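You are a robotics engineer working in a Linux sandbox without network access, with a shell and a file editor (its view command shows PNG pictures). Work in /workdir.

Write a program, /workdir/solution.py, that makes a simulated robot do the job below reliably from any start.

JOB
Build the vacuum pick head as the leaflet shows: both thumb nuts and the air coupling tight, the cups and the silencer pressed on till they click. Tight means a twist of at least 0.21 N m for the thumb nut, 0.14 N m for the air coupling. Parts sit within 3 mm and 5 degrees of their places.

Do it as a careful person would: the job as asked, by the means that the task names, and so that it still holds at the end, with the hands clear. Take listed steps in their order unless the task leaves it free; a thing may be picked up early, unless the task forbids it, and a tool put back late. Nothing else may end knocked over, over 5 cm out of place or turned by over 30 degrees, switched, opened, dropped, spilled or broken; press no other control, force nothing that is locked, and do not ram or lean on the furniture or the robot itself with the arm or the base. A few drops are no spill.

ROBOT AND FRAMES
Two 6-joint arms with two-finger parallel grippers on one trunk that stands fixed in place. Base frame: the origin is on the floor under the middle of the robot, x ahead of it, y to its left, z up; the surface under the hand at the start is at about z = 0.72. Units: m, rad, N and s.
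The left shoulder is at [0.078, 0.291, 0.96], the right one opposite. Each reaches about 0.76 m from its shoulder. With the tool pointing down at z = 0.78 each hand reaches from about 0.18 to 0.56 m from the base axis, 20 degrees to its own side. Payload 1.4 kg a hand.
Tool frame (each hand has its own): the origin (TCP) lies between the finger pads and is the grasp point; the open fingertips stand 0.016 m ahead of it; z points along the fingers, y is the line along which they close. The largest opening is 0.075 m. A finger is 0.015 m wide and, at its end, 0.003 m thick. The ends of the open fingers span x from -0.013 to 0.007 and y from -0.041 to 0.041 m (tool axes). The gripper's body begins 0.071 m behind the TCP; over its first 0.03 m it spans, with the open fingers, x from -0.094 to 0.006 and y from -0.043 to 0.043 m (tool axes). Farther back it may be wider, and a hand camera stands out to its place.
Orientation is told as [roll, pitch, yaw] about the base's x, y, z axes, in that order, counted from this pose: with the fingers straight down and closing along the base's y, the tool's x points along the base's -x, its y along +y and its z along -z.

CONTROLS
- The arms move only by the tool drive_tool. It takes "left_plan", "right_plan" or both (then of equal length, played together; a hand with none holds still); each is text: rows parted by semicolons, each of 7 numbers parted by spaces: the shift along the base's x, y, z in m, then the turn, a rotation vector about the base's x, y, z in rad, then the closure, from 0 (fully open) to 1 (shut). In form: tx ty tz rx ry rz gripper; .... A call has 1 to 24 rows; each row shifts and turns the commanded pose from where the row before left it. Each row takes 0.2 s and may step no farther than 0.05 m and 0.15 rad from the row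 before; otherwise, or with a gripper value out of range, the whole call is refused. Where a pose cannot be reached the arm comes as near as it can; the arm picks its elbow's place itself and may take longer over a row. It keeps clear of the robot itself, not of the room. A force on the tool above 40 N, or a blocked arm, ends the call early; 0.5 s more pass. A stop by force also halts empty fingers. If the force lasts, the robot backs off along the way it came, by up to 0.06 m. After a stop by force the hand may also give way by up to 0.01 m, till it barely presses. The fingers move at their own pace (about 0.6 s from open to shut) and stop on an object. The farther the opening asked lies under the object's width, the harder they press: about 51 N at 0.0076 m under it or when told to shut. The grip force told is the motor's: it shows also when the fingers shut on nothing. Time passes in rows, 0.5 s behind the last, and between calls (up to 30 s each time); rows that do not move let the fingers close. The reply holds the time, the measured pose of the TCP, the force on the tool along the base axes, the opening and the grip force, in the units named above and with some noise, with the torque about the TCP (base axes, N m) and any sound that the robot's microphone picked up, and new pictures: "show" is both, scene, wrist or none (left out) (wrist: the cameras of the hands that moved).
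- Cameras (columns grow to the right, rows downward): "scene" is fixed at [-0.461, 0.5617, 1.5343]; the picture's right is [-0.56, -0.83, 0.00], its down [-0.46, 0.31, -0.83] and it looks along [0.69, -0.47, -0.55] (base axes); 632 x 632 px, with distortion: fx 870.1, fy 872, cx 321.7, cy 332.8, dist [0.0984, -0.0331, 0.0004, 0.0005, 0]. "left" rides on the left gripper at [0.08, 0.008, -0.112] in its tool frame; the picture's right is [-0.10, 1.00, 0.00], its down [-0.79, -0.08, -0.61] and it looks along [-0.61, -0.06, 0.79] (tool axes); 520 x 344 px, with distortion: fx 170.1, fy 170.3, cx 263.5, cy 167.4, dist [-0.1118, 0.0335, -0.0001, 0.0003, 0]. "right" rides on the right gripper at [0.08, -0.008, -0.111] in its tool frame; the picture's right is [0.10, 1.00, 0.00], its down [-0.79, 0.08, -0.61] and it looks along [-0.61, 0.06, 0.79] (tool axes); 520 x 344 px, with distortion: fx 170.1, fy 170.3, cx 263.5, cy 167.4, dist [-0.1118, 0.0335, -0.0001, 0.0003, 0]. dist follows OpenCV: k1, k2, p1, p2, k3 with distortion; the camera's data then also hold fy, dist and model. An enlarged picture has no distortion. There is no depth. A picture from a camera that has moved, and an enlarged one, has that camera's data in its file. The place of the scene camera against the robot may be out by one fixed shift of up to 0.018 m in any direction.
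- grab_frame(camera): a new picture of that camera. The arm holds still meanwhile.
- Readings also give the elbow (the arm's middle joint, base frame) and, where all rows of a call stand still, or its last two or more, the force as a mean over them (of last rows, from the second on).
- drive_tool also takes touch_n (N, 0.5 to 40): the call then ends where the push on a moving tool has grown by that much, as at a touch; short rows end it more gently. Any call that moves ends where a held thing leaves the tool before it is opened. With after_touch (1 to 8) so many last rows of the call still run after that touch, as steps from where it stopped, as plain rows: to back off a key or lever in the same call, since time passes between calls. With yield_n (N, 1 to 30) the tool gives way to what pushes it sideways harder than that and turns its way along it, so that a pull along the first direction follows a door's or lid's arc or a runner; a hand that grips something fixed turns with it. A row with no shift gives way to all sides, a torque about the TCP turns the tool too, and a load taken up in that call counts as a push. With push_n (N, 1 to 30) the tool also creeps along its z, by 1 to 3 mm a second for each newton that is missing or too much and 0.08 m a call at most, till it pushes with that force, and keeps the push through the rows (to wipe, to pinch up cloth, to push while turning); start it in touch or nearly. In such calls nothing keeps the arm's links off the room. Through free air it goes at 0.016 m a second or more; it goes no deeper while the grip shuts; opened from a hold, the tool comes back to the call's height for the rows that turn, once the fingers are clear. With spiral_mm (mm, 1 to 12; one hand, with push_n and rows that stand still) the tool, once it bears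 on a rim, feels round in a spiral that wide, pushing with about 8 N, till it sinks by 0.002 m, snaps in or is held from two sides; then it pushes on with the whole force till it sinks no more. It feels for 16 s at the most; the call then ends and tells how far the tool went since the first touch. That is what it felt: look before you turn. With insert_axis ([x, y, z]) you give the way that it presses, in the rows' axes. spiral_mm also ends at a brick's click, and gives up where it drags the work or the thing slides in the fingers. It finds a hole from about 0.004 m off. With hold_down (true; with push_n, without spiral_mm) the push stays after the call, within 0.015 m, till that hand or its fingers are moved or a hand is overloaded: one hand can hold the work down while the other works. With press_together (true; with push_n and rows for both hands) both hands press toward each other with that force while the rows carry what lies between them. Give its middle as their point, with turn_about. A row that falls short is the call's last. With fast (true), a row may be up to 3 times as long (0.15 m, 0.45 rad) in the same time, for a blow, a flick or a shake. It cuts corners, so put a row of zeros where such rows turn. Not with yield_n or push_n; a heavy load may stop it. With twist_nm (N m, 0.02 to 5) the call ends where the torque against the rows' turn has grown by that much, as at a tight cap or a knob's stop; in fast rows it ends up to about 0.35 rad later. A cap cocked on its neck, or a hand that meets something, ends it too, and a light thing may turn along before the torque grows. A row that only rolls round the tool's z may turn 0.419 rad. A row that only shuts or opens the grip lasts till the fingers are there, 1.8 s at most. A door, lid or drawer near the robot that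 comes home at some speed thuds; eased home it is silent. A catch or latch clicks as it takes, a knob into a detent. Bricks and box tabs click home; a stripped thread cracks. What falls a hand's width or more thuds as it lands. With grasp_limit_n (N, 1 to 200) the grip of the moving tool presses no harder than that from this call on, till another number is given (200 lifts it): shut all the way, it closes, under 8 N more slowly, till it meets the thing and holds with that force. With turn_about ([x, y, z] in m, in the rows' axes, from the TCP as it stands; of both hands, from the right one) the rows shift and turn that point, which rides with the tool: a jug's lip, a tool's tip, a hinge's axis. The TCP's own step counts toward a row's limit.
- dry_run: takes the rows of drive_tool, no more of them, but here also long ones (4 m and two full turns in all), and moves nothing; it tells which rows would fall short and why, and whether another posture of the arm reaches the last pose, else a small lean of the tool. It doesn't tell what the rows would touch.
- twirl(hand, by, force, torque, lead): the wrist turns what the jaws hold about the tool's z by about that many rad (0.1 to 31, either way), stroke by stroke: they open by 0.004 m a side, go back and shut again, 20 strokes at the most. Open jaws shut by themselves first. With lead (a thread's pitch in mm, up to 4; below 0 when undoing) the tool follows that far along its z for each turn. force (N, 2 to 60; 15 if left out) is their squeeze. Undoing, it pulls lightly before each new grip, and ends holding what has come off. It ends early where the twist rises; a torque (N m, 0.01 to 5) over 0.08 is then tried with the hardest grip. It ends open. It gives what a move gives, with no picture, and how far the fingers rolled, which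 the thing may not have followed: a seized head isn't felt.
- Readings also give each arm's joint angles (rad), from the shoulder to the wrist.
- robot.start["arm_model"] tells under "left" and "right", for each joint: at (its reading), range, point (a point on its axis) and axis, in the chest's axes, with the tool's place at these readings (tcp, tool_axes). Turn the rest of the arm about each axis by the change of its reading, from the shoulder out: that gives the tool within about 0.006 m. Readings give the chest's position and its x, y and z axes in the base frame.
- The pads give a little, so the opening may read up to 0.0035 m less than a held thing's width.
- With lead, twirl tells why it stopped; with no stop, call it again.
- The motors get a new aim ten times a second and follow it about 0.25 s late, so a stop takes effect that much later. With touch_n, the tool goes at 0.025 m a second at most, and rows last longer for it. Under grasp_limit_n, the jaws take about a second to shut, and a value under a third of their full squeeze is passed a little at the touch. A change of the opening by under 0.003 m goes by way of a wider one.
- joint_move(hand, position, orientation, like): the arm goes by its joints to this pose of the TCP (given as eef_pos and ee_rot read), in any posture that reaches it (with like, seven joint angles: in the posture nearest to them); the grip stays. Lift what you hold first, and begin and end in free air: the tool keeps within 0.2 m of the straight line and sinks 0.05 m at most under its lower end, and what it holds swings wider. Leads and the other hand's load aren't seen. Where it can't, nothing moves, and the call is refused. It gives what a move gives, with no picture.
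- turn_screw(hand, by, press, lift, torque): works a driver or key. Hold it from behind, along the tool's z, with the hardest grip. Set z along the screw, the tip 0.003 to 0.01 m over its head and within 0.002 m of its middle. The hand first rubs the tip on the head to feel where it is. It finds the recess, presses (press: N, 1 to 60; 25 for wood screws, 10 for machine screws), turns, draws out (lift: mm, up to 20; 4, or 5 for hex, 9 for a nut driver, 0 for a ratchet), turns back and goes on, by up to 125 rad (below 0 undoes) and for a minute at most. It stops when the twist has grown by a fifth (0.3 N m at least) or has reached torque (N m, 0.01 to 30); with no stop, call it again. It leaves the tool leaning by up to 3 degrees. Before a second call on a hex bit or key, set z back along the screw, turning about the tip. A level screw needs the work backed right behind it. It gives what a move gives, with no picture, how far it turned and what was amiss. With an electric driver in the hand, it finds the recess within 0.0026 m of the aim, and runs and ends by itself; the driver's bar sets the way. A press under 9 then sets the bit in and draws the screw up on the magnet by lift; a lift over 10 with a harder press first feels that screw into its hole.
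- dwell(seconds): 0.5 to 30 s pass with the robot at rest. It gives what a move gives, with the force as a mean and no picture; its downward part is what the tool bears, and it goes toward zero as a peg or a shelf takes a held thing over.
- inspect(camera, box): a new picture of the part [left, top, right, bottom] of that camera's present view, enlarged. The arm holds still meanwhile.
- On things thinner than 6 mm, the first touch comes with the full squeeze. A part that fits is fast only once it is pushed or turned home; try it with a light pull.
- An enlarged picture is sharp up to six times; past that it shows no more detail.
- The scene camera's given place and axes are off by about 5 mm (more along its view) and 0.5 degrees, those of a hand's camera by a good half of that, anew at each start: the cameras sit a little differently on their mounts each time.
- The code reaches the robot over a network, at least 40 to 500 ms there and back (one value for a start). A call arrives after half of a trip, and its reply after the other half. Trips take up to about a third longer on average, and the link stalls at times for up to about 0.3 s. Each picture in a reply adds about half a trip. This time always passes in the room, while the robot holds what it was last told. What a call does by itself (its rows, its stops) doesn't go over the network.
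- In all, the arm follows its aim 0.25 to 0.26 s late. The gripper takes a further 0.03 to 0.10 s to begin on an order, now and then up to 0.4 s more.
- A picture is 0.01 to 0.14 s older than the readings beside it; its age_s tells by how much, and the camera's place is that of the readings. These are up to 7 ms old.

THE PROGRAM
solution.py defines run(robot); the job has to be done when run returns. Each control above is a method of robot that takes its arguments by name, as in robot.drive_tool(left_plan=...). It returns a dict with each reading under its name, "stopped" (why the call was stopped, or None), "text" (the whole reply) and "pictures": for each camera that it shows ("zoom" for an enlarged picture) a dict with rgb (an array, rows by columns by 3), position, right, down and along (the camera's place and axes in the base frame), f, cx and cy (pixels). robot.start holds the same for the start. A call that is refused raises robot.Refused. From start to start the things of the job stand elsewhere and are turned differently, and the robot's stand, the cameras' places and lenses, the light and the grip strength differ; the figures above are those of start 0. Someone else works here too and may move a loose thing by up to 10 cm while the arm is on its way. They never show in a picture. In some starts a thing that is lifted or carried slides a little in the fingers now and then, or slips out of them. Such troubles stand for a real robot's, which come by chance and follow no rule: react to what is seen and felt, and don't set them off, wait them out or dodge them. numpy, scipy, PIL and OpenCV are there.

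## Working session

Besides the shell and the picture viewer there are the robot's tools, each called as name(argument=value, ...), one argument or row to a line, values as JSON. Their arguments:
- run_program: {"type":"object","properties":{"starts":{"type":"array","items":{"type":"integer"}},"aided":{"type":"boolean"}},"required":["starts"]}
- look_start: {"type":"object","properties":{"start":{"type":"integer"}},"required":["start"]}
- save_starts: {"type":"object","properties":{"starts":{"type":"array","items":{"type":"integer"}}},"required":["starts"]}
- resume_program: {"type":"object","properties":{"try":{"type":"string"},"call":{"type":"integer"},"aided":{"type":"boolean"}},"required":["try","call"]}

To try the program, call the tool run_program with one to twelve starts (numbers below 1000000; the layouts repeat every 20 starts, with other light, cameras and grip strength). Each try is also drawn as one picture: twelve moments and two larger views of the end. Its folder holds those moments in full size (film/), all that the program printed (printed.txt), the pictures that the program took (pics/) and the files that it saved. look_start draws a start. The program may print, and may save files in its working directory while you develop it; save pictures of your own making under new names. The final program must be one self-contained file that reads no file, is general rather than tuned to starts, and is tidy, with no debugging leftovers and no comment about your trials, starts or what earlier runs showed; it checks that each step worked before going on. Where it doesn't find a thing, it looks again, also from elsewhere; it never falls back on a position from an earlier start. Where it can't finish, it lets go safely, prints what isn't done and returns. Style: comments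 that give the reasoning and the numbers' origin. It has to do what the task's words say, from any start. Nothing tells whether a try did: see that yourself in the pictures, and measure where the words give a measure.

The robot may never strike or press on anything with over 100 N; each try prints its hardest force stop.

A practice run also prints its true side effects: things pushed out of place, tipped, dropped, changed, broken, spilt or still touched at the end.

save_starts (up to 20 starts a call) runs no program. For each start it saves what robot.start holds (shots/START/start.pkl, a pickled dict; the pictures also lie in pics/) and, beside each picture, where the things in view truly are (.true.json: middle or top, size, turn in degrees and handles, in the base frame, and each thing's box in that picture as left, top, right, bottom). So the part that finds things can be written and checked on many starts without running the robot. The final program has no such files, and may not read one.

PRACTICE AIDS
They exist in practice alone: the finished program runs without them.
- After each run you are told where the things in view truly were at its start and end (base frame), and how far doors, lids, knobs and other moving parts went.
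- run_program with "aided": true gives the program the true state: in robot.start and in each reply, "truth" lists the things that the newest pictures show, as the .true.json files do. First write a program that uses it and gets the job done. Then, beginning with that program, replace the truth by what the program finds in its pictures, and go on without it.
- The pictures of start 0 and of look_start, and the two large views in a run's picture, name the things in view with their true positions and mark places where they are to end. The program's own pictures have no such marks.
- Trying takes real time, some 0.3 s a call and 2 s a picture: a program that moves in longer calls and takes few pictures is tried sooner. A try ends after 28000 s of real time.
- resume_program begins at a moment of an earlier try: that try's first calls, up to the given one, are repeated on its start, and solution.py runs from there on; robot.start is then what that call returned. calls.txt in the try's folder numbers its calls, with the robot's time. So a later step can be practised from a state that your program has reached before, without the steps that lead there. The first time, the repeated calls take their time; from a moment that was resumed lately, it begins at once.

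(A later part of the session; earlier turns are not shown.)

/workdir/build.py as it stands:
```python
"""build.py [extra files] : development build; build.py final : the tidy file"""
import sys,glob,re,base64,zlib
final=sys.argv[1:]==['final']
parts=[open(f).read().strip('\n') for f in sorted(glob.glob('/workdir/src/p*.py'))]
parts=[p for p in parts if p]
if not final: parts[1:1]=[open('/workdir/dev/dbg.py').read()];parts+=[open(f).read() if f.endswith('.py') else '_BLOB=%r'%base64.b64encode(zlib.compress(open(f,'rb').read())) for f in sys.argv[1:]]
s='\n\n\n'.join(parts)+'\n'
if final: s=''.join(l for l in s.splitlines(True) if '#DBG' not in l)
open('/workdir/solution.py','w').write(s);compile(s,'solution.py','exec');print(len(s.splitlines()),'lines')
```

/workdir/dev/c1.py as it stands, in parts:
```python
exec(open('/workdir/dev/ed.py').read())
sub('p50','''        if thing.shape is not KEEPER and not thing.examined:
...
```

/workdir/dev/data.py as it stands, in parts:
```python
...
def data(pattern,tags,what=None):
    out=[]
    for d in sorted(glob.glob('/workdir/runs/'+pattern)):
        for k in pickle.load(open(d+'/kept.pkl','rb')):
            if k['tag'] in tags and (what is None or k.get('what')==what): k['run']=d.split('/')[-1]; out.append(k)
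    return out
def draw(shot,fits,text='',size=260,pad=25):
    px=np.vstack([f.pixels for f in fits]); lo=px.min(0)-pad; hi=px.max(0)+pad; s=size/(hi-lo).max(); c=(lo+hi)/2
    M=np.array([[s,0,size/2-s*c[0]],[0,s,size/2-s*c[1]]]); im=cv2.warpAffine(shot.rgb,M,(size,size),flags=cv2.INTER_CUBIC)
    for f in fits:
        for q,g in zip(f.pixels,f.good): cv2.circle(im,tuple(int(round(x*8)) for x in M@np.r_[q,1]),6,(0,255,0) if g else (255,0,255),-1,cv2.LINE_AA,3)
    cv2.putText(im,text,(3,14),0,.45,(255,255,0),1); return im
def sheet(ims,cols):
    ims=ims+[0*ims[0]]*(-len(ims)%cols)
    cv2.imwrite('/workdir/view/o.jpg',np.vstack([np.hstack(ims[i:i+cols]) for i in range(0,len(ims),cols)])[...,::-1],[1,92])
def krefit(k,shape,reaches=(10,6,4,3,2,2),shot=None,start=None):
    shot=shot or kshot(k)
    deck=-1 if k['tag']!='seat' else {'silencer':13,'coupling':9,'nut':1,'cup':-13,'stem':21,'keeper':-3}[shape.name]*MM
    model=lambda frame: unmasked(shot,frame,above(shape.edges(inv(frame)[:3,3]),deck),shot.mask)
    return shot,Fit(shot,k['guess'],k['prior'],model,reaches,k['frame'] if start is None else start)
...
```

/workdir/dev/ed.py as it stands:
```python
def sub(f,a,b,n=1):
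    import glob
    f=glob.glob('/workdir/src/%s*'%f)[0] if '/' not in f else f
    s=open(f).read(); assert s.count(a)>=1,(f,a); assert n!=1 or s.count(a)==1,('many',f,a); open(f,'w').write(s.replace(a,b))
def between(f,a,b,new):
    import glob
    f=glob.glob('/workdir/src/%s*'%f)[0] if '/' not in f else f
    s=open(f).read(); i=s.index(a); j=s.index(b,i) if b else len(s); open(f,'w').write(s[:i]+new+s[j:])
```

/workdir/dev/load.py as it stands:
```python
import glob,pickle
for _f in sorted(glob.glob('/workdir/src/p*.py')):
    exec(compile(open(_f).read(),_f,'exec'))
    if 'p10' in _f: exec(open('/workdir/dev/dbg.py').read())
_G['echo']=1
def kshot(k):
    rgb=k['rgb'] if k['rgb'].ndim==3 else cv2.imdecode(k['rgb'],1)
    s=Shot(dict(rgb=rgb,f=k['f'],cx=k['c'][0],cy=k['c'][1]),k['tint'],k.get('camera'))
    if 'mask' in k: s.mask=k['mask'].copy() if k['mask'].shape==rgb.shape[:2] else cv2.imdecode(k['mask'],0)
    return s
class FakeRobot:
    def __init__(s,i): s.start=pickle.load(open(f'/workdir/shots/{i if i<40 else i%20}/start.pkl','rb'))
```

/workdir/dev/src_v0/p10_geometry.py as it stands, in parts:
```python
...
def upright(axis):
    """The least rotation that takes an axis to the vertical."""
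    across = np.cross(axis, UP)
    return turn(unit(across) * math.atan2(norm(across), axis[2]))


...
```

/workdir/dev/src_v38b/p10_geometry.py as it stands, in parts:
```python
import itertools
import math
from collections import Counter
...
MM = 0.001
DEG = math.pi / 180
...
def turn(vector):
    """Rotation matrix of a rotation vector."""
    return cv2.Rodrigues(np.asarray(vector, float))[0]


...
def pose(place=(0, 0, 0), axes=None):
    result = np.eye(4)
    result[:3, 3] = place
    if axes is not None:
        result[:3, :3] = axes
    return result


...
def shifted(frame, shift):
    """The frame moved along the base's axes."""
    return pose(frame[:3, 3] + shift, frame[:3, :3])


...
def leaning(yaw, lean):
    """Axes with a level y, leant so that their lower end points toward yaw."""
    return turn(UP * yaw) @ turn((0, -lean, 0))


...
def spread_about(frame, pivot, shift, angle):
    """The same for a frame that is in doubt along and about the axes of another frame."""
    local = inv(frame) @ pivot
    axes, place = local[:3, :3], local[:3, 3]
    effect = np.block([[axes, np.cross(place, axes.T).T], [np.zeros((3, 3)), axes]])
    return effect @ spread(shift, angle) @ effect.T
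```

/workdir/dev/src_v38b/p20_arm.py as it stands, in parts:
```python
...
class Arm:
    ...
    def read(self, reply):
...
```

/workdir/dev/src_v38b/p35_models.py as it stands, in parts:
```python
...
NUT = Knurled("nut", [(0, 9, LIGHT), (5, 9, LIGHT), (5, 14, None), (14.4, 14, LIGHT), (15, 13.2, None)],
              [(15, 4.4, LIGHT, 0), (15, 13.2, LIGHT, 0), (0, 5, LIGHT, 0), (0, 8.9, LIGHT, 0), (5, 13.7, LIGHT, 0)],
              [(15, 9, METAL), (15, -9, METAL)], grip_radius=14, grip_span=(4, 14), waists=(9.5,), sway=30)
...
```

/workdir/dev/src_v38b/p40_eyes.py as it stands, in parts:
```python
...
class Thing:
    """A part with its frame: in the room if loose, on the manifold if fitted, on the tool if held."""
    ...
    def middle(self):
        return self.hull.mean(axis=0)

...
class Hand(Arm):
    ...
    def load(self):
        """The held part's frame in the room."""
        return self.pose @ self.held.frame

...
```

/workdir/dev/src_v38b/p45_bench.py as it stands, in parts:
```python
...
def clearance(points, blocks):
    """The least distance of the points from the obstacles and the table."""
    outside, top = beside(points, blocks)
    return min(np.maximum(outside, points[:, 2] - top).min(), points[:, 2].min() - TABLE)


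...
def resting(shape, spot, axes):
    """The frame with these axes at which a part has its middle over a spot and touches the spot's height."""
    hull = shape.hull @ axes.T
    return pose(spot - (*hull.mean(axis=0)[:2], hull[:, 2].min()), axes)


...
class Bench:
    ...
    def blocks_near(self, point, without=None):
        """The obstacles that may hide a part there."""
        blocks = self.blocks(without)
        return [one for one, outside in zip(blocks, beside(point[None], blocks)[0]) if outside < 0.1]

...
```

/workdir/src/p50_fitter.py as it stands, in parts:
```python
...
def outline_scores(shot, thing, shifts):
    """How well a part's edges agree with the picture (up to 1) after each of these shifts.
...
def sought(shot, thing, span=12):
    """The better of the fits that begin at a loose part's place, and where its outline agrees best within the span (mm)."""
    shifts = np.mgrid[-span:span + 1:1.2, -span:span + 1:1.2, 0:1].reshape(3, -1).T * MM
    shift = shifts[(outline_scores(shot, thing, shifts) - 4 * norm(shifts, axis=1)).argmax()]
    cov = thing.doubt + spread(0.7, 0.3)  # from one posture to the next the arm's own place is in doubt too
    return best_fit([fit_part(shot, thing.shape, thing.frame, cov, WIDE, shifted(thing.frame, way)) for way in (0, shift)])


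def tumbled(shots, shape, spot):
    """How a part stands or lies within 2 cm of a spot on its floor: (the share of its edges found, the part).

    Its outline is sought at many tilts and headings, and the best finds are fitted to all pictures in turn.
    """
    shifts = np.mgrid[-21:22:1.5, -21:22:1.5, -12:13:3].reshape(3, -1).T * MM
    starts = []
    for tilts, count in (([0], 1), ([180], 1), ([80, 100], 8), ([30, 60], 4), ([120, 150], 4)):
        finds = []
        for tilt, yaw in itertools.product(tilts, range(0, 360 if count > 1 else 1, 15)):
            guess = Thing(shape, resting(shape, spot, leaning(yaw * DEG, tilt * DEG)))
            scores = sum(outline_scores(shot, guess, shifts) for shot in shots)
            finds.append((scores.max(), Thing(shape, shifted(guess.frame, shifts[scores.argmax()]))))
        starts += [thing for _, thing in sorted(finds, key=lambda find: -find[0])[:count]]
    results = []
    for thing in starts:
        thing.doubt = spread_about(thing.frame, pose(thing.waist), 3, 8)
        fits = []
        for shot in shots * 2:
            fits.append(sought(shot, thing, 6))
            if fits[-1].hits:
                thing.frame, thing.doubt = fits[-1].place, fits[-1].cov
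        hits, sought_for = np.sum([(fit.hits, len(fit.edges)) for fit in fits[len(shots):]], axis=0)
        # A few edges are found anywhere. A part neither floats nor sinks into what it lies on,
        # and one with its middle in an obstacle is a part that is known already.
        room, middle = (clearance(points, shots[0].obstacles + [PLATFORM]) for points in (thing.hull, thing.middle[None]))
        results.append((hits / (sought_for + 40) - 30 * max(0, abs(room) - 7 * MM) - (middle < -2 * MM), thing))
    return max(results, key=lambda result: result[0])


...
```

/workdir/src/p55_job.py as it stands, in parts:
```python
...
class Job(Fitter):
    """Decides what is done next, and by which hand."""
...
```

```bash
cd /workdir; for s in 22 25; do grep -vE "\] (man|eye|keeper|grip|load|part|   upended|lying) " runs/041_start$s/trace.txt | cut -c1-200; done
```

```text
[86 122s] stock stem:6 keeper:1 nut:2 cup:6 coupling:1 silencer:1 least 0.64 lying []
[105 155s] set down [ 1.  -0.6 -1.1 -0.3  0.1 -0.2]
[118 179s]    NOW nut [ 0.42  -0.319  0.733] [-0.489 -0.872  0.01 ] gap 12.98 [[0.426, -0.314, 0.734, 151.0, 90]]
[134 235s]    NOW nut [ 0.406 -0.311  0.733] [-0.497 -0.868  0.013] gap -2.72 [[0.383, -0.279, 0.739, -121.0, 0], [0.412, -0.306, 0.734, 150.0, 90]]
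[134 235s] rake [ 0.406 -0.315  0.747] [ 21.2 -21.2   0. ] -2.39 0.00 0.00
[139 272s] raked [ 20.9 -19.6  -3.8   0.1  -0.1   0.2] [-2.7 -0.1  3.7]
[151 291s]    NOW nut [ 0.415 -0.317  0.734] [-0.617 -0.787  0.016] gap 7.32 [[0.383, -0.279, 0.739, -121.0, 0], [0.421, -0.312, 0.734, 142.0, 90]]
[171 348s] set down [ 1.5  0.8  2.1  0.2 -0.6  0.1]
[183 366s]    NOW nut [ 0.341 -0.206  0.734] [-0.642  0.766 -0.006] gap 9.29 [[0.345, -0.203, 0.734, 40.0, 90]]
[199 421s]    NOW nut [ 0.338 -0.213  0.733] [-0.535  0.845 -0.007] gap 2.34 [[0.343, -0.21, 0.734, 33.0, 90]]
[199 421s] rake [ 0.335 -0.21   0.747] [ 0. 30.  0.] 18.05 0.00 0.00
[204 460s] raked [-6.9 25.4 -8.6 -0.5  1.8  0.2] [-0.2 -0.7  1.2]
[216 477s]    NOW nut [ 0.338 -0.198  0.726] [-0.  0. -1.] gap 14.56 [[0.342, -0.195, 0.727, 69.0, 180]]
[235 536s] set down [-1.8  0.7  4.7  0.2 -0.1 -0.1]
[248 557s]    NOW stem [0.31  0.026 0.729] [ 0.42   0.897 -0.139] gap 37.32 [[0.312, 0.027, 0.728, -23.0, 98]]
[265 615s]    NOW stem [0.282 0.024 0.73 ] [ 0.2  1.  -0.1] gap 16.05 [[0.285, 0.025, 0.728, -8.0, 98]]
[265 615s] rake [0.279 0.006 0.739] [ 0. 30.  0.] -53.34 0.00 0.00
[272 653s] raked [ 1.8 19.2 -3.1 -2.1 -0.6  0. ] [ 1.4 -1.8  4. ]
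[284 670s]    NOW stem [0.284 0.045 0.729] [ 0.2  1.  -0.1] gap 18.31 [[0.287, 0.046, 0.728, -8.0, 98]]
[303 725s] set down [ 0.2  2.9  1.8  0.6  0.4 -0.1]
[315 742s]    NOW silencer [0.342 0.088 0.728] [-0.3 -0.9 -0.1] gap 29.18 []
[332 802s]    NOW silencer [0.371 0.077 0.727] [-0.4 -0.9 -0.1] gap 7.41 []
[332 802s] rake [0.373 0.08  0.735] [-26.  15.   0.] -95.08 0.00 0.34
[337 842s] raked [-28.   16.8  -9.4   0.3   0.5   0.1] [-0.3  0.7  1. ]
[349 858s]    NOW silencer [0.362 0.081 0.728] [-0.4 -0.9 -0.1] gap 17.44 []
[349 858s] cpu 350.37
[86 120s] stock stem:6 keeper:1 nut:2 cup:6 coupling:1 silencer:1 least 0.64 lying []
[106 153s] set down [ 0.051 -0.274 -0.729 -0.062 -0.011 -0.218]
[119 176s]    NOW nut [ 0.478 -0.121  0.732] [ 0.2 -1.   0. ] gap 16.05 [[0.481, -0.116, 0.734, -170.0, 90]]
[135 233s]    LOST
[154 287s] set down [ 8.5  0.7  7.   0.8 -1.5 -0.7]
[167 310s]    NOW nut [ 0.488 -0.12   0.733] [ 0.2 -1.   0. ] gap 25.49 [[0.492, -0.115, 0.734, -171.0, 90], [0.462, -0.121, 0.734, 177.0, 90]]
[184 369s]    NOW nut [ 0.477 -0.124  0.729] [ 0.9 -0.4 -0.1] gap 20.64 [[0.479, -0.119, 0.734, -112.0, 90], [0.461, -0.131, 0.734, 161.0, 90]]
[184 369s] rake [ 0.48  -0.124  0.742] [ -7.8 -29.    0. ] 22.69 0.00 0.00
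[189 406s] raked [-11.7 -28.1  -8.6  -0.1   0.    0.4] [-1.9 -1.1  1.8]
[201 425s]    NOW nut [ 0.491 -0.138  0.725] [-0.  0. -1.] gap 32.73 [[0.495, -0.133, 0.727, 159.0, 180], [0.46, -0.137, 0.734, 129.0, 90]]
[221 483s] set down [-0.8  1.2  8.   0.1  0.4 -0. ]
[234 505s]    NOW stem [0.344 0.043 0.728] [ 0.2  1.  -0.1] gap 34.77 [[0.347, 0.045, 0.728, -19.0, 98]]
[251 564s]    NOW stem [0.371 0.032 0.728] [ 0.4  0.9 -0.1] gap 7.58 [[0.373, 0.034, 0.728, -28.0, 98]]
[251 564s] rake [0.364 0.014 0.737] [-21.2  21.2   0. ] -83.21 0.00 0.22
[256 601s] raked [-25.2  19.6 -14.8  -0.8   1.2   0. ] [ 2.6 -3.2 -0.8]
[268 618s]    NOW stem [0.363 0.038 0.728] [ 0.2  1.  -0.1] gap 14.82 [[0.365, 0.04, 0.729, -7.0, 98]]
[287 671s] set down [-0.9 -0.4  8.2 -0.3 -0.2 -0.1]
[300 693s]    NOW silencer [0.333 0.239 0.727] [-0.3  1.  -0.1] gap 45.59 []
[317 752s]    NOW silencer [0.369 0.248 0.726] [-0.3  1.  -0.1] gap 7.93 []
[317 752s] rake [0.371 0.244 0.734] [-29.    7.8   0. ] -40.10 0.00 0.16
[323 796s] raked [-18.8  -2.7  -0.5  -2.6  -2.   -0.4] [ 1.1 -3.4  6.9]
[335 814s]    NOW silencer [0.366 0.248 0.727] [-0.3  1.  -0.1] gap 10.76 []
[335 814s] cpu 323.63
```

```bash
cd /workdir; grep -h "lying" runs/041_start2[25]/trace.txt | grep -v stock | awk '{print $1,$5,$6}' | uniq | tr '\n' ';'; grep "^\[135 " runs/041_start25/trace.txt; cat > dev/n18.py <<'EOF'
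exec(open('/workdir/dev/data.py').read())
ims=[]
for x in [x for x in data('041_start25',('lying',),'nut') if x['n'] in (135,184)]:
    s,f=krefit(x,NUT,(2,)); ims.append(draw(s,[f],'%d'%x['n'],330,110))
sheet(ims,3)
EOF
python3 dev/n18.py
```

```text
[118 nut 0.75;[134 nut 0.74;[151 nut 0.72;[183 nut 0.74;[199 nut 0.72;[216 nut 0.76;[248 stem 0.88;[265 stem 0.86;[284 stem 0.85;[315 silencer 0.80;[332 silencer 0.76;[349 silencer 0.78;[119 nut 0.76;[135 nut 0.49;[167 nut 0.71;[184 nut 0.60;[201 nut 0.79;[234 stem 0.86;[251 stem 0.88;[268 stem 0.85;[300 silencer 0.84;[317 silencer 0.83;[335 silencer 0.87;[135 233s] lying 52/0.50 nut 0.49 [ 0.464 -0.122  0.727] [0.272 0.414 0.869] ['nut'] PIC
[135 233s] lying 64/0.62 nut 0.49 [ 0.464 -0.122  0.727] [0.272 0.414 0.869] ['nut'] PIC
[135 233s] lying 52/0.50 nut 0.49 [ 0.464 -0.122  0.727] [0.272 0.414 0.869] ['nut'] PIC
[135 233s]    LOST
```

View /workdir/view/o.jpg

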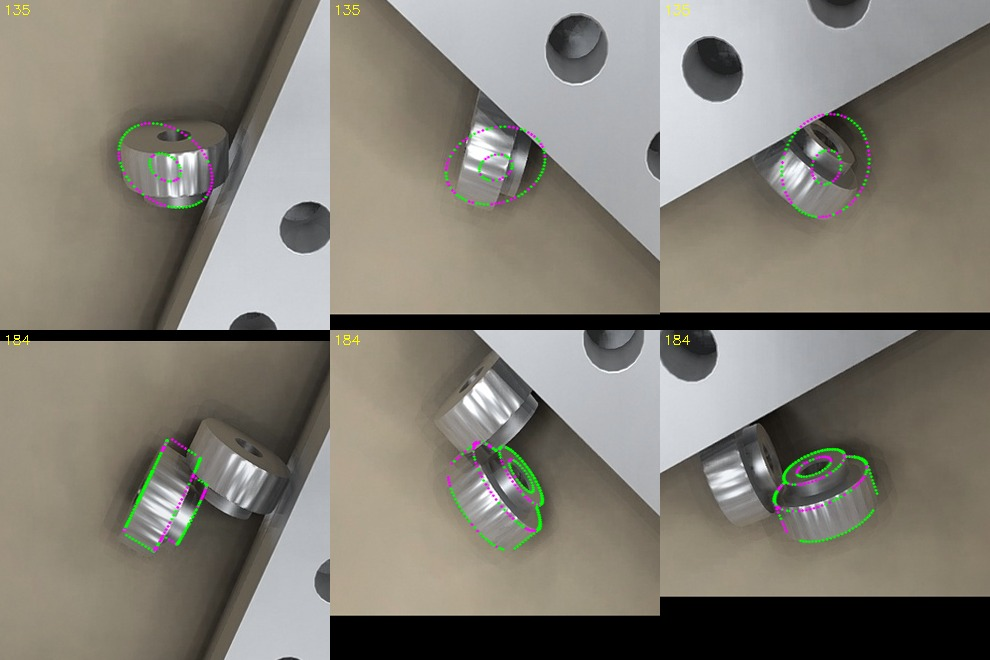

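```bash
cd /workdir; cat > dev/n19.py <<'EOF'
exec(open('/workdir/dev/data.py').read())
K=[x for x in data('041_start25',('lying',),'nut') if x['n']==135]
log=pickle.load(open('/workdir/runs/041_start25/log.pkl','rb'))
J=Job(FakeRobot(25)); J.belief.mean[:]=log[134]['mean']
shots=[kshot(k) for k in K]
for s in shots: s.obstacles=J.bench.blocks_near(np.array([.462,-.122,.73]))
spot=np.array([.459,-.125,.72])
shifts = np.mgrid[-21:22:1.5, -21:22:1.5, -12:13:3].reshape(3, -1).T * MM
R=[]
for tilt,yaw in itertools.product((80,100),range(0,360,15)):
    g=Thing(NUT,resting(NUT,spot,leaning(yaw*DEG,tilt*DEG))); sc=sum(outline_scores(s,g,shifts) for s in shots)
    R.append((sc.max(),tilt,yaw,shifts[sc.argmax()],Thing(NUT,shifted(g.frame,shifts[sc.argmax()]))))
R.sort(key=lambda r:-r[0]); ims=[]
for i,r in enumerate(R[:24]):
    thing=r[-1]; thing.doubt = spread_about(thing.frame, pose(thing.waist), 3, 8); fits=[]
    for shot in shots*2:
        fits.append(sought(shot,thing,6))
        if fits[-1].hits: thing.frame, thing.doubt = fits[-1].place, fits[-1].cov
    h,n=np.sum([(f.hits,len(f.edges)) for f in fits[3:]],axis=0)
    print(i,'%.2f'%r[0],r[1:3],r[3]*1e3,'->',thing.middle.round(3),thing.frame[:3,2].round(2),'%.2f'%(h/(n+40)),n,'%.1f'%(1e3*clearance(thing.hull,shots[0].obstacles)))
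print(tumbled(shots,NUT,spot)[0])
EOF
python3 dev/n19.py
```

```text
0 1.41 (100, 165) [ 3. 18. 12.] -> [ 0.46 -0.11  0.76] [ 0.97 -0.19 -0.15] 0.39 682 -0.2
1 1.37 (100, 195) [3. 6. 9.] -> [ 0.46 -0.12  0.74] [ 0.96  0.26 -0.1 ] 0.44 731 0.5
2 1.34 (80, 180) [-1.5  9.  12. ] -> [ 0.46 -0.12  0.76] [ 0.98 -0.    0.17] 0.33 622 -0.6
3 1.30 (100, 345) [-3.   1.5  9. ] -> [ 0.46 -0.13  0.74] [-0.96  0.27 -0.12] 0.37 699 1.2
4 1.28 (100, 180) [ 1.5 10.5  9. ] -> [ 0.46 -0.12  0.75] [ 1.   -0.01  0.07] 0.41 650 -1.2
5 1.28 (80, 165) [1.5 7.5 3. ] -> [ 0.45 -0.12  0.74] [ 0.95 -0.21  0.25] 0.51 399 -3.9
6 1.26 (80, 0) [ 3.  10.5 12. ] -> [ 0.46 -0.12  0.75] [-1.    0.03  0.09] 0.36 388 4.2
7 1.24 (80, 195) [0. 9. 9.] -> [ 0.46 -0.12  0.74] [0.94 0.33 0.05] 0.40 703 1.1
8 1.23 (100, 120) [4.5 0.  0. ] -> [ 0.46 -0.13  0.74] [ 0.53 -0.79 -0.31] 0.39 646 2.5
9 1.23 (100, 135) [-1.5 -6.  12. ] -> [ 0.46 -0.13  0.75] [ 0.58 -0.8  -0.17] 0.39 720 2.0
10 1.22 (80, 120) [ 1.5  0.  12. ] -> [ 0.46 -0.13  0.74] [ 0.45 -0.89  0.08] 0.39 581 1.5
11 1.21 (80, 345) [ 0.  0. 12.] -> [ 0.46 -0.12  0.75] [-0.9   0.26  0.35] 0.35 449 2.4
12 1.18 (100, 150) [-1.5 -7.5  9. ] -> [ 0.46 -0.13  0.75] [ 0.83 -0.49 -0.26] 0.40 689 0.4
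13 1.18 (100, 0) [-1.5  9.   9. ] -> [ 0.46 -0.12  0.74] [-0.93 -0.31 -0.19] 0.43 705 -5.1
14 1.18 (100, 105) [ 6.   4.5 -9. ] -> [ 0.46 -0.12  0.73] [ 0.22 -0.98 -0.  ] 0.69 511 -1.2
15 1.17 (100, 300) [ 3.  -1.5  9. ] -> [ 0.46 -0.13  0.75] [-0.39  0.87 -0.3 ] 0.42 699 -0.1
16 1.17 (100, 210) [6. 9. 0.] -> [ 0.47 -0.12  0.73] [ 0.85  0.51 -0.14] 0.40 687 -2.1
17 1.16 (80, 15) [10.5  6.  -6. ] -> [ 0.47 -0.12  0.73] [-0.94 -0.32  0.06] 0.42 587 -6.8
18 1.16 (80, 105) [3.  1.5 0. ] -> [ 0.46 -0.12  0.73] [ 0.22 -0.98 -0.  ] 0.67 504 -0.7
19 1.15 (100, 225) [6. 9. 9.] -> [ 0.46 -0.11  0.74] [ 0.59  0.8  -0.11] 0.46 548 -7.3
20 1.14 (80, 150) [-1.5 -3.  12. ] -> [ 0.45 -0.13  0.75] [ 0.88 -0.44  0.18] 0.38 619 -1.0
21 1.13 (100, 330) [  9.   0. -12.] -> [ 0.47 -0.13  0.73] [-0.81  0.57  0.09] 0.42 467 -8.0
22 1.12 (80, 285) [0. 0. 0.] -> [ 0.46 -0.12  0.73] [-0.2   0.96  0.2 ] 0.50 542 -2.1
23 1.12 (100, 315) [ 9.  3. -6.] -> [ 0.47 -0.12  0.73] [-0.77  0.61 -0.17] 0.38 663 -6.6
0.5148063781321185
```

```bash
cd /workdir; cat dev/n14.py; python3 - <<'EOF'
exec(open('/workdir/dev/ed.py').read())
sub('p50',"scores = sum(outline_scores(shot, guess, shifts) for shot in shots)\n","scores = sum(outline_scores(shot, guess, shifts) for shot in shots) - 15 * np.abs(shifts[:, 2])\n")
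sub('p50',"([80, 100], 8)","([80, 100], 10)")
EOF
python3 dev/n19.py | tail -1; (python3 dev/n14.py 0 > /tmp/a0 &  python3 dev/n14.py 1 > /tmp/a1; wait); cat /tmp/a0 /tmp/a1 | cut -c1-150
```

```text
import sys,time
exec(open('/workdir/dev/n7.py').read().split("D=data(sys")[0])
G={}
for k in data('03[457]*',('lying',)): G.setdefault((k['run'][-2:],k['n']),[]).append(k)
TRUE_=[('26',371),('26',617),('28',417),('28',452),('28',487),('35',604),('35',834),('35',866),('33',771),('28',1173),('28',1330),('36',1217),('39',1247),('36',1410),('39',99),('35',266),('28',1099),('39',962)]
FALSE_=[('26',427),('26',436),('28',679),('36',743),('39',797),('39',1362),('28',1248),('39',968),('39',422)]
ims=[]
for c in (TRUE_+FALSE_)[int(sys.argv[1])::2]:
    g=G[c];k=g[0]; J=bench_at(k); shape=SHAPES[k['what']]; t=Thing(shape,k['camera']@k['frame'])
    mid=t.hull.mean(0); J.bench.loose=[x for x in J.bench.loose if norm(x.hull.mean(0)-mid)>.03]
    shots=[kshot(x) for x in g]
    for s in shots: s.obstacles=J.bench.blocks_near(t.middle)
    t0=time.time(); sc,f=tumbled(shots,shape,np.r_[mid[:2],J.bench.floor(mid)])
    print(c,c in TRUE_,shape.name,len(shots),'%.2f'%sc,'tilt %.0f'%(math.acos(f.frame[2,2])/DEG),'%.0fs'%(time.time()-t0),flush=True)
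    for s in shots:
        fit=sought(s,f,6)
        if fit.hits: ims.append(draw(s,[fit],'%s %d %s %.2f'%(*c,shape.name,sc),200))
pickle.dump(ims,open('/tmp/ims%s.pkl'%sys.argv[1],'wb'))
0.5148063781321185
('26', 371) True coupling 3 0.72 tilt 90 27s
('28', 417) True nut 2 0.69 tilt 90 20s
('28', 487) True nut 2 0.60 tilt 90 20s
('35', 834) True nut 2 0.70 tilt 91 20s
('33', 771) True coupling 2 0.67 tilt 88 17s
('28', 1330) True coupling 2 0.68 tilt 72 19s
('39', 1247) True coupling 2 0.72 tilt 91 17s
('39', 99) True silencer 2 0.74 tilt 102 18s
('28', 1099) True cup 2 0.70 tilt 179 23s
('26', 427) False coupling 3 0.39 tilt 22 25s
('28', 679) False nut 2 0.52 tilt 95 19s
('39', 797) False nut 2 0.41 tilt 57 19s
('28', 1248) False coupling 2 0.38 tilt 160 18s
('39', 422) False silencer 2 0.42 tilt 177 19s
('26', 617) True coupling 3 0.66 tilt 89 26s
('28', 452) True nut 2 0.52 tilt 82 20s
('35', 604) True nut 2 0.66 tilt 90 20s
('35', 866) True nut 2 0.59 tilt 89 21s
('28', 1173) True coupling 2 0.66 tilt 87 17s
('36', 1217) True coupling 2 0.68 tilt 92 17s
('36', 1410) True silencer 2 0.78 tilt 12 21s
('35', 266) True stem 2 0.69 tilt 97 19s
('39', 962) True cup 2 0.84 tilt 83 24s
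('26', 436) False coupling 3 0.34 tilt 94 26s
('36', 743) False nut 2 0.59 tilt 112 18s
('39', 1362) False nut 2 0.46 tilt 98 21s
('39', 968) False silencer 2 0.39 tilt 144 19s
```

```bash
cd /workdir; diff -r dev/src_v38b src | head -120; sed -i 's/sc=sum(outline_scores(s,g,shifts) for s in shots)$/sc=sum(outline_scores(s,g,shifts) for s in shots)-15*np.abs(shifts[:,2])/' dev/n19.py; python3 dev/n19.py | head -24 | cut -c1-120
```

```text
diff -r dev/src_v38b/p50_fitter.py src/p50_fitter.py
2a3
> LEANS = np.arange(0, 41, 8) * DEG  # a lean gains about 4 mm of reach for each degree
14a16
>         self.failures = Counter()  # of each hand and grip, at taking a part for it
69c71
<     for tilts, count in (([0], 1), ([180], 1), ([80, 100], 8), ([30, 60], 4), ([120, 150], 4)):
---
>     for tilts, count in (([0], 1), ([180], 1), ([80, 100], 10), ([30, 60], 4), ([120, 150], 4)):
73c75
<             scores = sum(outline_scores(shot, guess, shifts) for shot in shots)
---
>             scores = sum(outline_scores(shot, guess, shifts) for shot in shots) - 15 * np.abs(shifts[:, 2])
229a232,233
>         if thing.examined and len(fit.edges) < 60:
>             return True  # it is hidden from here, but has been seen from three other sides
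252c256
<         if share > 0.55:  # parts come to 0.65 or more, other things to about 0.45
---
>         if share > 0.58:  # parts come to 0.65 or more, other things to 0.55 at most
334a339,363
> 
>     def rake(self, thing):
>         """Drags a part that the fingers cannot get round toward the open, with their shut tips on its top."""
>         bench, hull, floor = self.bench, thing.hull, self.bench.floor(thing.middle)
>         self.use(self.nearer_hand(thing.middle))
>         hand, top = self.hand, hull[hull[:, 2] > hull[:, 2].max() - 2 * MM].mean(axis=0)
>         walls = [one for one in bench.blocks(thing) if one[-1] > floor]
>         space = lambda way: sum(min(beside(hull + way * share, walls)[0].min(), 15 * MM) for share in (0.3, 0.6, 1))
>         way = max((toward(yaw * DEG) * 30 * MM for yaw in range(0, 360, 15)),
>                   key=lambda way: space(way) - 0.2 * hand.distance(top + way))
>         touching = lambda yaw, lean: pose(top, tool_axes(yaw, lean)) @ pose(-TIPS.mean(axis=0))
>         stances = [(*bench.stance(hand, lambda yaw: touching(yaw, lean), 0, thing), lean) for lean in LEANS]
>         _, yaw, lean = min(stances, key=lambda stance: stance[0] + 2 * stance[2])
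>         if yaw is None:
>             raise Trouble(f"the fingers cannot get at the {thing.shape.name}")
>         target = touching(yaw, lean)
>         SAY("rake", top, way * 1e3, yaw / DEG, lean / DEG, _)  #DBG
>         hand.travel(shifted(target, UP * 25 * MM), opening=0)
>         self.come_down(target, 25 * MM)
>         path = hand.route([shifted(target, share * way - UP * 2 * MM) for share in (0, 1)], 4 * MM)
>         hand.drive(np.array(path) + hand.lead + hand.effort(4, top), still=1)
>         SAY("raked", gap(target, hand.pose) * U6, hand.force)  #DBG
>         self.let_go(top[2], 0)
>         bench.loose.remove(thing)
>         self.examine(thing.middle + way / 2, [thing.shape])
diff -r dev/src_v38b/p55_job.py src/p55_job.py
3d2
< LEANS = np.arange(0, 41, 8) * DEG  # a lean gains about 4 mm of reach for each degree
134,139c133,146
<             cost, hand, *way = min(self.ways_to_take(place, margin, rolls), key=lambda way: way[0], default=(math.inf, None))
<             if cost < math.inf:
<                 SAY("plan", str(place), hand.side, cost, way[0].waist, way[0].frame[:3, 2], way[2] / DEG, "lean", way[1].lean / DEG, way[1].margin * 1e3, way[1].waist * 1e3, "roll", way[1].roll / DEG)  #DBG
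<                 self.use(hand)
<                 return self.pick(*way)
<         raise Missing(f"no {place.shape.name} is found within reach")
---
>             ways = [way for way in self.ways_to_take(place, margin, rolls) if way[0] < math.inf]
>             if ways:
>                 _, hand, thing, grip, yaw = min(ways, key=lambda way: way[0] + 10 * place.failures[way[1], way[3]])
>                 SAY("plan", str(place), hand.side, _, thing.waist, thing.frame[:3, 2], yaw / DEG, "lean", grip.lean / DEG, grip.margin * 1e3, grip.waist * 1e3, "roll", grip.roll / DEG)  #DBG
>                 try:
>                     self.use(hand)
>                     return self.pick(thing, grip, yaw)
>                 except Trouble:
>                     place.failures[hand, grip] += 1
>                     raise
>         hemmed = [thing for thing in self.bench.loose if thing.shape is place.shape and thing.examined]
>         if not hemmed:
>             raise Missing(f"no {place.shape.name} is found within reach")
>         self.rake(hemmed[0])
0 1.30 (100, 195) [3. 6. 3.] -> [ 0.46 -0.12  0.74] [ 0.91  0.32 -0.25] 0.47 720 3.5
1 1.28 (80, 180) [ 4.5 16.5  0. ] -> [ 0.45 -0.11  0.74] [0.96 0.07 0.27] 0.33 269 -12.3
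2 1.24 (80, 165) [1.5 7.5 3. ] -> [ 0.45 -0.12  0.74] [ 0.95 -0.21  0.25] 0.51 399 -3.9
3 1.23 (100, 120) [4.5 0.  0. ] -> [ 0.46 -0.13  0.74] [ 0.53 -0.79 -0.31] 0.39 646 2.5
4 1.23 (100, 180) [4.5 9.  0. ] -> [ 0.46 -0.12  0.74] [0.98 0.21 0.01] 0.46 696 2.6
5 1.23 (100, 165) [ 3. 18. 12.] -> [ 0.46 -0.11  0.76] [ 0.97 -0.19 -0.15] 0.39 682 -0.2
6 1.21 (100, 345) [0. 3. 0.] -> [ 0.46 -0.12  0.73] [-0.99  0.11  0.01] 0.36 406 0.2
7 1.18 (80, 0) [4.5 6.  3. ] -> [ 0.46 -0.12  0.74] [-1.  -0.1  0. ] 0.48 462 3.9
8 1.17 (100, 210) [6. 9. 0.] -> [ 0.47 -0.12  0.73] [ 0.85  0.51 -0.14] 0.40 687 -2.1
9 1.16 (80, 195) [ 4.5 15.   0. ] -> [ 0.46 -0.12  0.74] [0.9  0.38 0.21] 0.38 743 2.6
10 1.16 (80, 105) [3.  1.5 0. ] -> [ 0.46 -0.12  0.73] [ 0.22 -0.98 -0.  ] 0.67 504 -0.7
11 1.15 (100, 135) [4.5 1.5 0. ] -> [ 0.46 -0.13  0.74] [ 0.65 -0.73 -0.19] 0.42 596 -1.0
12 1.13 (100, 105) [6.  1.5 0. ] -> [ 0.46 -0.12  0.73] [ 0.22 -0.98 -0.  ] 0.67 507 -1.0
13 1.12 (80, 285) [0. 0. 0.] -> [ 0.46 -0.12  0.73] [-0.2   0.96  0.2 ] 0.50 542 -2.1
14 1.11 (100, 150) [  0.  -10.5   0. ] -> [ 0.45 -0.13  0.74] [ 0.72 -0.69 -0.05] 0.38 520 -4.4
15 1.11 (100, 330) [4.5 0.  0. ] -> [ 0.46 -0.12  0.74] [-0.94  0.34 -0.05] 0.40 522 1.6
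16 1.11 (80, 120) [ 3.  -1.5  6. ] -> [ 0.46 -0.12  0.73] [ 0.22 -0.98 -0.  ] 0.67 507 -1.0
17 1.10 (100, 90) [6. 3. 0.] -> [ 0.46 -0.12  0.73] [ 0.07 -0.99 -0.08] 0.43 456 -2.3
18 1.08 (80, 210) [ 7.5 10.5  0. ] -> [ 0.47 -0.12  0.74] [0.73 0.67 0.14] 0.38 756 3.4
19 1.07 (80, 15) [10.5  6.  -6. ] -> [ 0.47 -0.12  0.73] [-0.94 -0.32  0.06] 0.42 587 -6.8
20 1.07 (80, 135) [ 1.5 -3.   3. ] -> [ 0.47 -0.12  0.73] [ 0.41 -0.91 -0.01] 0.38 526 0.8
21 1.07 (100, 300) [ 7.5 -1.5  0. ] -> [ 0.46 -0.12  0.74] [-0.61  0.79 -0.06] 0.40 567 -1.0
22 1.07 (100, 285) [3.  1.5 0. ] -> [ 0.46 -0.12  0.73] [-0.38  0.92 -0.06] 0.40 566 -4.4
23 1.07 (100, 270) [ 7.5  3.  -3. ] -> [ 0.46 -0.12  0.74] [-0.07  0.98 -0.2 ] 0.45 671 -3.0
```

```bash
cd /workdir; python3 - <<'EOF'
exec(open('/workdir/dev/ed.py').read())
between('p50','''    Its outline is sought at many tilts''','''    results = []
''','''    Its outline is sought at many tilts and headings. The best find of each sector is fitted to all pictures in turn.
    """
    shifts = np.mgrid[-21:22:1.5, -21:22:1.5, -12:13:3].reshape(3, -1).T * MM
    sectors = [([0], [0]), ([180], [0])] + [
        (tilts, range(first, first + width, 15))
        for tilts, width in (([80, 100], 30), ([30, 60], 90), ([120, 150], 90)) for first in range(0, 360, width)]
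    starts = []
    for tilts, yaws in sectors:
        guesses = [Thing(shape, resting(shape, spot, leaning(yaw * DEG, tilt * DEG))) for tilt in tilts for yaw in yaws]
        scores = np.array([sum(outline_scores(shot, guess, shifts) for shot in shots) for guess in guesses])
        guess, shift = np.unravel_index((scores - 15 * np.abs(shifts[:, 2])).argmax(), scores.shape)
        starts.append(Thing(shape, shifted(guesses[guess].frame, shifts[shift])))
''')
EOF
sed -n 60,95p src/p50*; python3 dev/n19.py | tail -1; (python3 dev/n14.py 0 > /tmp/b0 &  python3 dev/n14.py 1 > /tmp/b1; wait); paste <(cat /tmp/a0 /tmp/a1) <(cat /tmp/b0 /tmp/b1 | cut -d' ' -f6-)
```

```text
    cov = thing.doubt + spread(0.7, 0.3)  # from one posture to the next the arm's own place is in doubt too
    return best_fit([fit_part(shot, thing.shape, thing.frame, cov, WIDE, shifted(thing.frame, way)) for way in (0, shift)])


def tumbled(shots, shape, spot):
    """How a part stands or lies within 2 cm of a spot on its floor: (the share of its edges found, the part).

    Its outline is sought at many tilts and headings. The best find of each sector is fitted to all pictures in turn.
    """
    shifts = np.mgrid[-21:22:1.5, -21:22:1.5, -12:13:3].reshape(3, -1).T * MM
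    sectors = [([0], [0]), ([180], [0])] + [
        (tilts, range(first, first + width, 15))
        for tilts, width in (([80, 100], 30), ([30, 60], 90), ([120, 150], 90)) for first in range(0, 360, width)]
    starts = []
    for tilts, yaws in sectors:
        guesses = [Thing(shape, resting(shape, spot, leaning(yaw * DEG, tilt * DEG))) for tilt in tilts for yaw in yaws]
        scores = np.array([sum(outline_scores(shot, guess, shifts) for shot in shots) for guess in guesses])
        guess, shift = np.unravel_index((scores - 15 * np.abs(shifts[:, 2])).argmax(), scores.shape)
        starts.append(Thing(shape, shifted(guesses[guess].frame, shifts[shift])))
    results = []
    for thing in starts:
        thing.doubt = spread_about(thing.frame, pose(thing.waist), 3, 8)
        fits = []
        for shot in shots * 2:
            fits.append(sought(shot, thing, 6))
            if fits[-1].hits:
                thing.frame, thing.doubt = fits[-1].place, fits[-1].cov
        hits, sought_for = np.sum([(fit.hits, len(fit.edges)) for fit in fits[len(shots):]], axis=0)
        # A few edges are found anywhere. A part neither floats nor sinks into what it lies on,
        # and one with its middle in an obstacle is a part that is known already.
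        room, middle = (clearance(points, shots[0].obstacles + [PLATFORM]) for points in (thing.hull, thing.middle[None]))
        results.append((hits / (sought_for + 40) - 30 * max(0, abs(room) - 7 * MM) - (middle < -2 * MM), thing))
    return max(results, key=lambda result: result[0])


class Crank:
0.6691176470588235
('26', 371) True coupling 3 0.72 tilt 90 27s	0.72 tilt 90 25s
('28', 417) True nut 2 0.69 tilt 90 20s	0.67 tilt 90 19s
('28', 487) True nut 2 0.60 tilt 90 20s	0.60 tilt 91 20s
('35', 834) True nut 2 0.70 tilt 91 20s	0.68 tilt 91 19s
('33', 771) True coupling 2 0.67 tilt 88 17s	0.66 tilt 88 18s
('28', 1330) True coupling 2 0.68 tilt 72 19s	0.68 tilt 72 21s
('39', 1247) True coupling 2 0.72 tilt 91 17s	0.72 tilt 91 19s
('39', 99) True silencer 2 0.74 tilt 102 18s	0.74 tilt 102 19s
('28', 1099) True cup 2 0.70 tilt 179 23s	0.70 tilt 179 26s
('26', 427) False coupling 3 0.39 tilt 22 25s	0.39 tilt 22 28s
('28', 679) False nut 2 0.52 tilt 95 19s	0.52 tilt 95 21s
('39', 797) False nut 2 0.41 tilt 57 19s	0.38 tilt 57 21s
('28', 1248) False coupling 2 0.38 tilt 160 18s	0.38 tilt 160 18s
('39', 422) False silencer 2 0.42 tilt 177 19s	0.42 tilt 177 20s
('26', 617) True coupling 3 0.66 tilt 89 26s	0.65 tilt 90 24s
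('28', 452) True nut 2 0.52 tilt 82 20s	0.52 tilt 82 19s
('35', 604) True nut 2 0.66 tilt 90 20s	0.60 tilt 93 20s
('35', 866) True nut 2 0.59 tilt 89 21s	0.59 tilt 89 20s
('28', 1173) True coupling 2 0.66 tilt 87 17s	0.65 tilt 87 19s
('36', 1217) True coupling 2 0.68 tilt 92 17s	0.67 tilt 91 18s
('36', 1410) True silencer 2 0.78 tilt 12 21s	0.79 tilt 12 23s
('35', 266) True stem 2 0.69 tilt 97 19s	0.69 tilt 98 20s
('39', 962) True cup 2 0.84 tilt 83 24s	0.84 tilt 83 27s
('26', 436) False coupling 3 0.34 tilt 94 26s	0.33 tilt 25 29s
('36', 743) False nut 2 0.59 tilt 112 18s	0.59 tilt 112 19s
('39', 1362) False nut 2 0.46 tilt 98 21s	0.46 tilt 98 23s
('39', 968) False silencer 2 0.39 tilt 144 19s	0.34 tilt 49 20s
```

```bash
cd /workdir; python3 - <<'EOF'
exec(open('/workdir/dev/ed.py').read())
sub('p50',"""        guess, shift = np.unravel_index((scores - 15 * np.abs(shifts[:, 2])).argmax(), scores.shape)
""","""        scores -= 15 * np.abs(shifts[:, 2])  # it may lie on something's edge, but seldom does
        guess, shift = np.unravel_index(scores.argmax(), scores.shape)
""")
sub('p50',"# parts come to 0.65 or more, other things to 0.55 at most","# parts come to 0.6 or more, other things to about 0.5")
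sub('p10','import itertools\n','''"""Builds the vacuum pick head in the leaflet's order: six stems, the keeper plate, two thumb nuts,
six cups, the air coupling and the silencer.

The holes forgive about a millimetre, but the soft arms lie centimetres from where their motors read.
So the hand cameras measure everything. Each fits the edges of a part's model to an enlarged picture,
and a Kalman filter learns from the pictures of the manifold how the joints are off. A part is seen
before it is taken, in the fingers, and again in its place; the last millimetre is found by feel.
After any trouble the bench is surveyed anew, and what has fallen is picked up and stood upright.

Lengths are in metres and angles in radians, unless a table or a comment says otherwise.
"""

import itertools
''')
EOF
rm -rf dev/src_v39; cp -r src dev/src_v39; python3 build.py
```

```text
2367 lines
```

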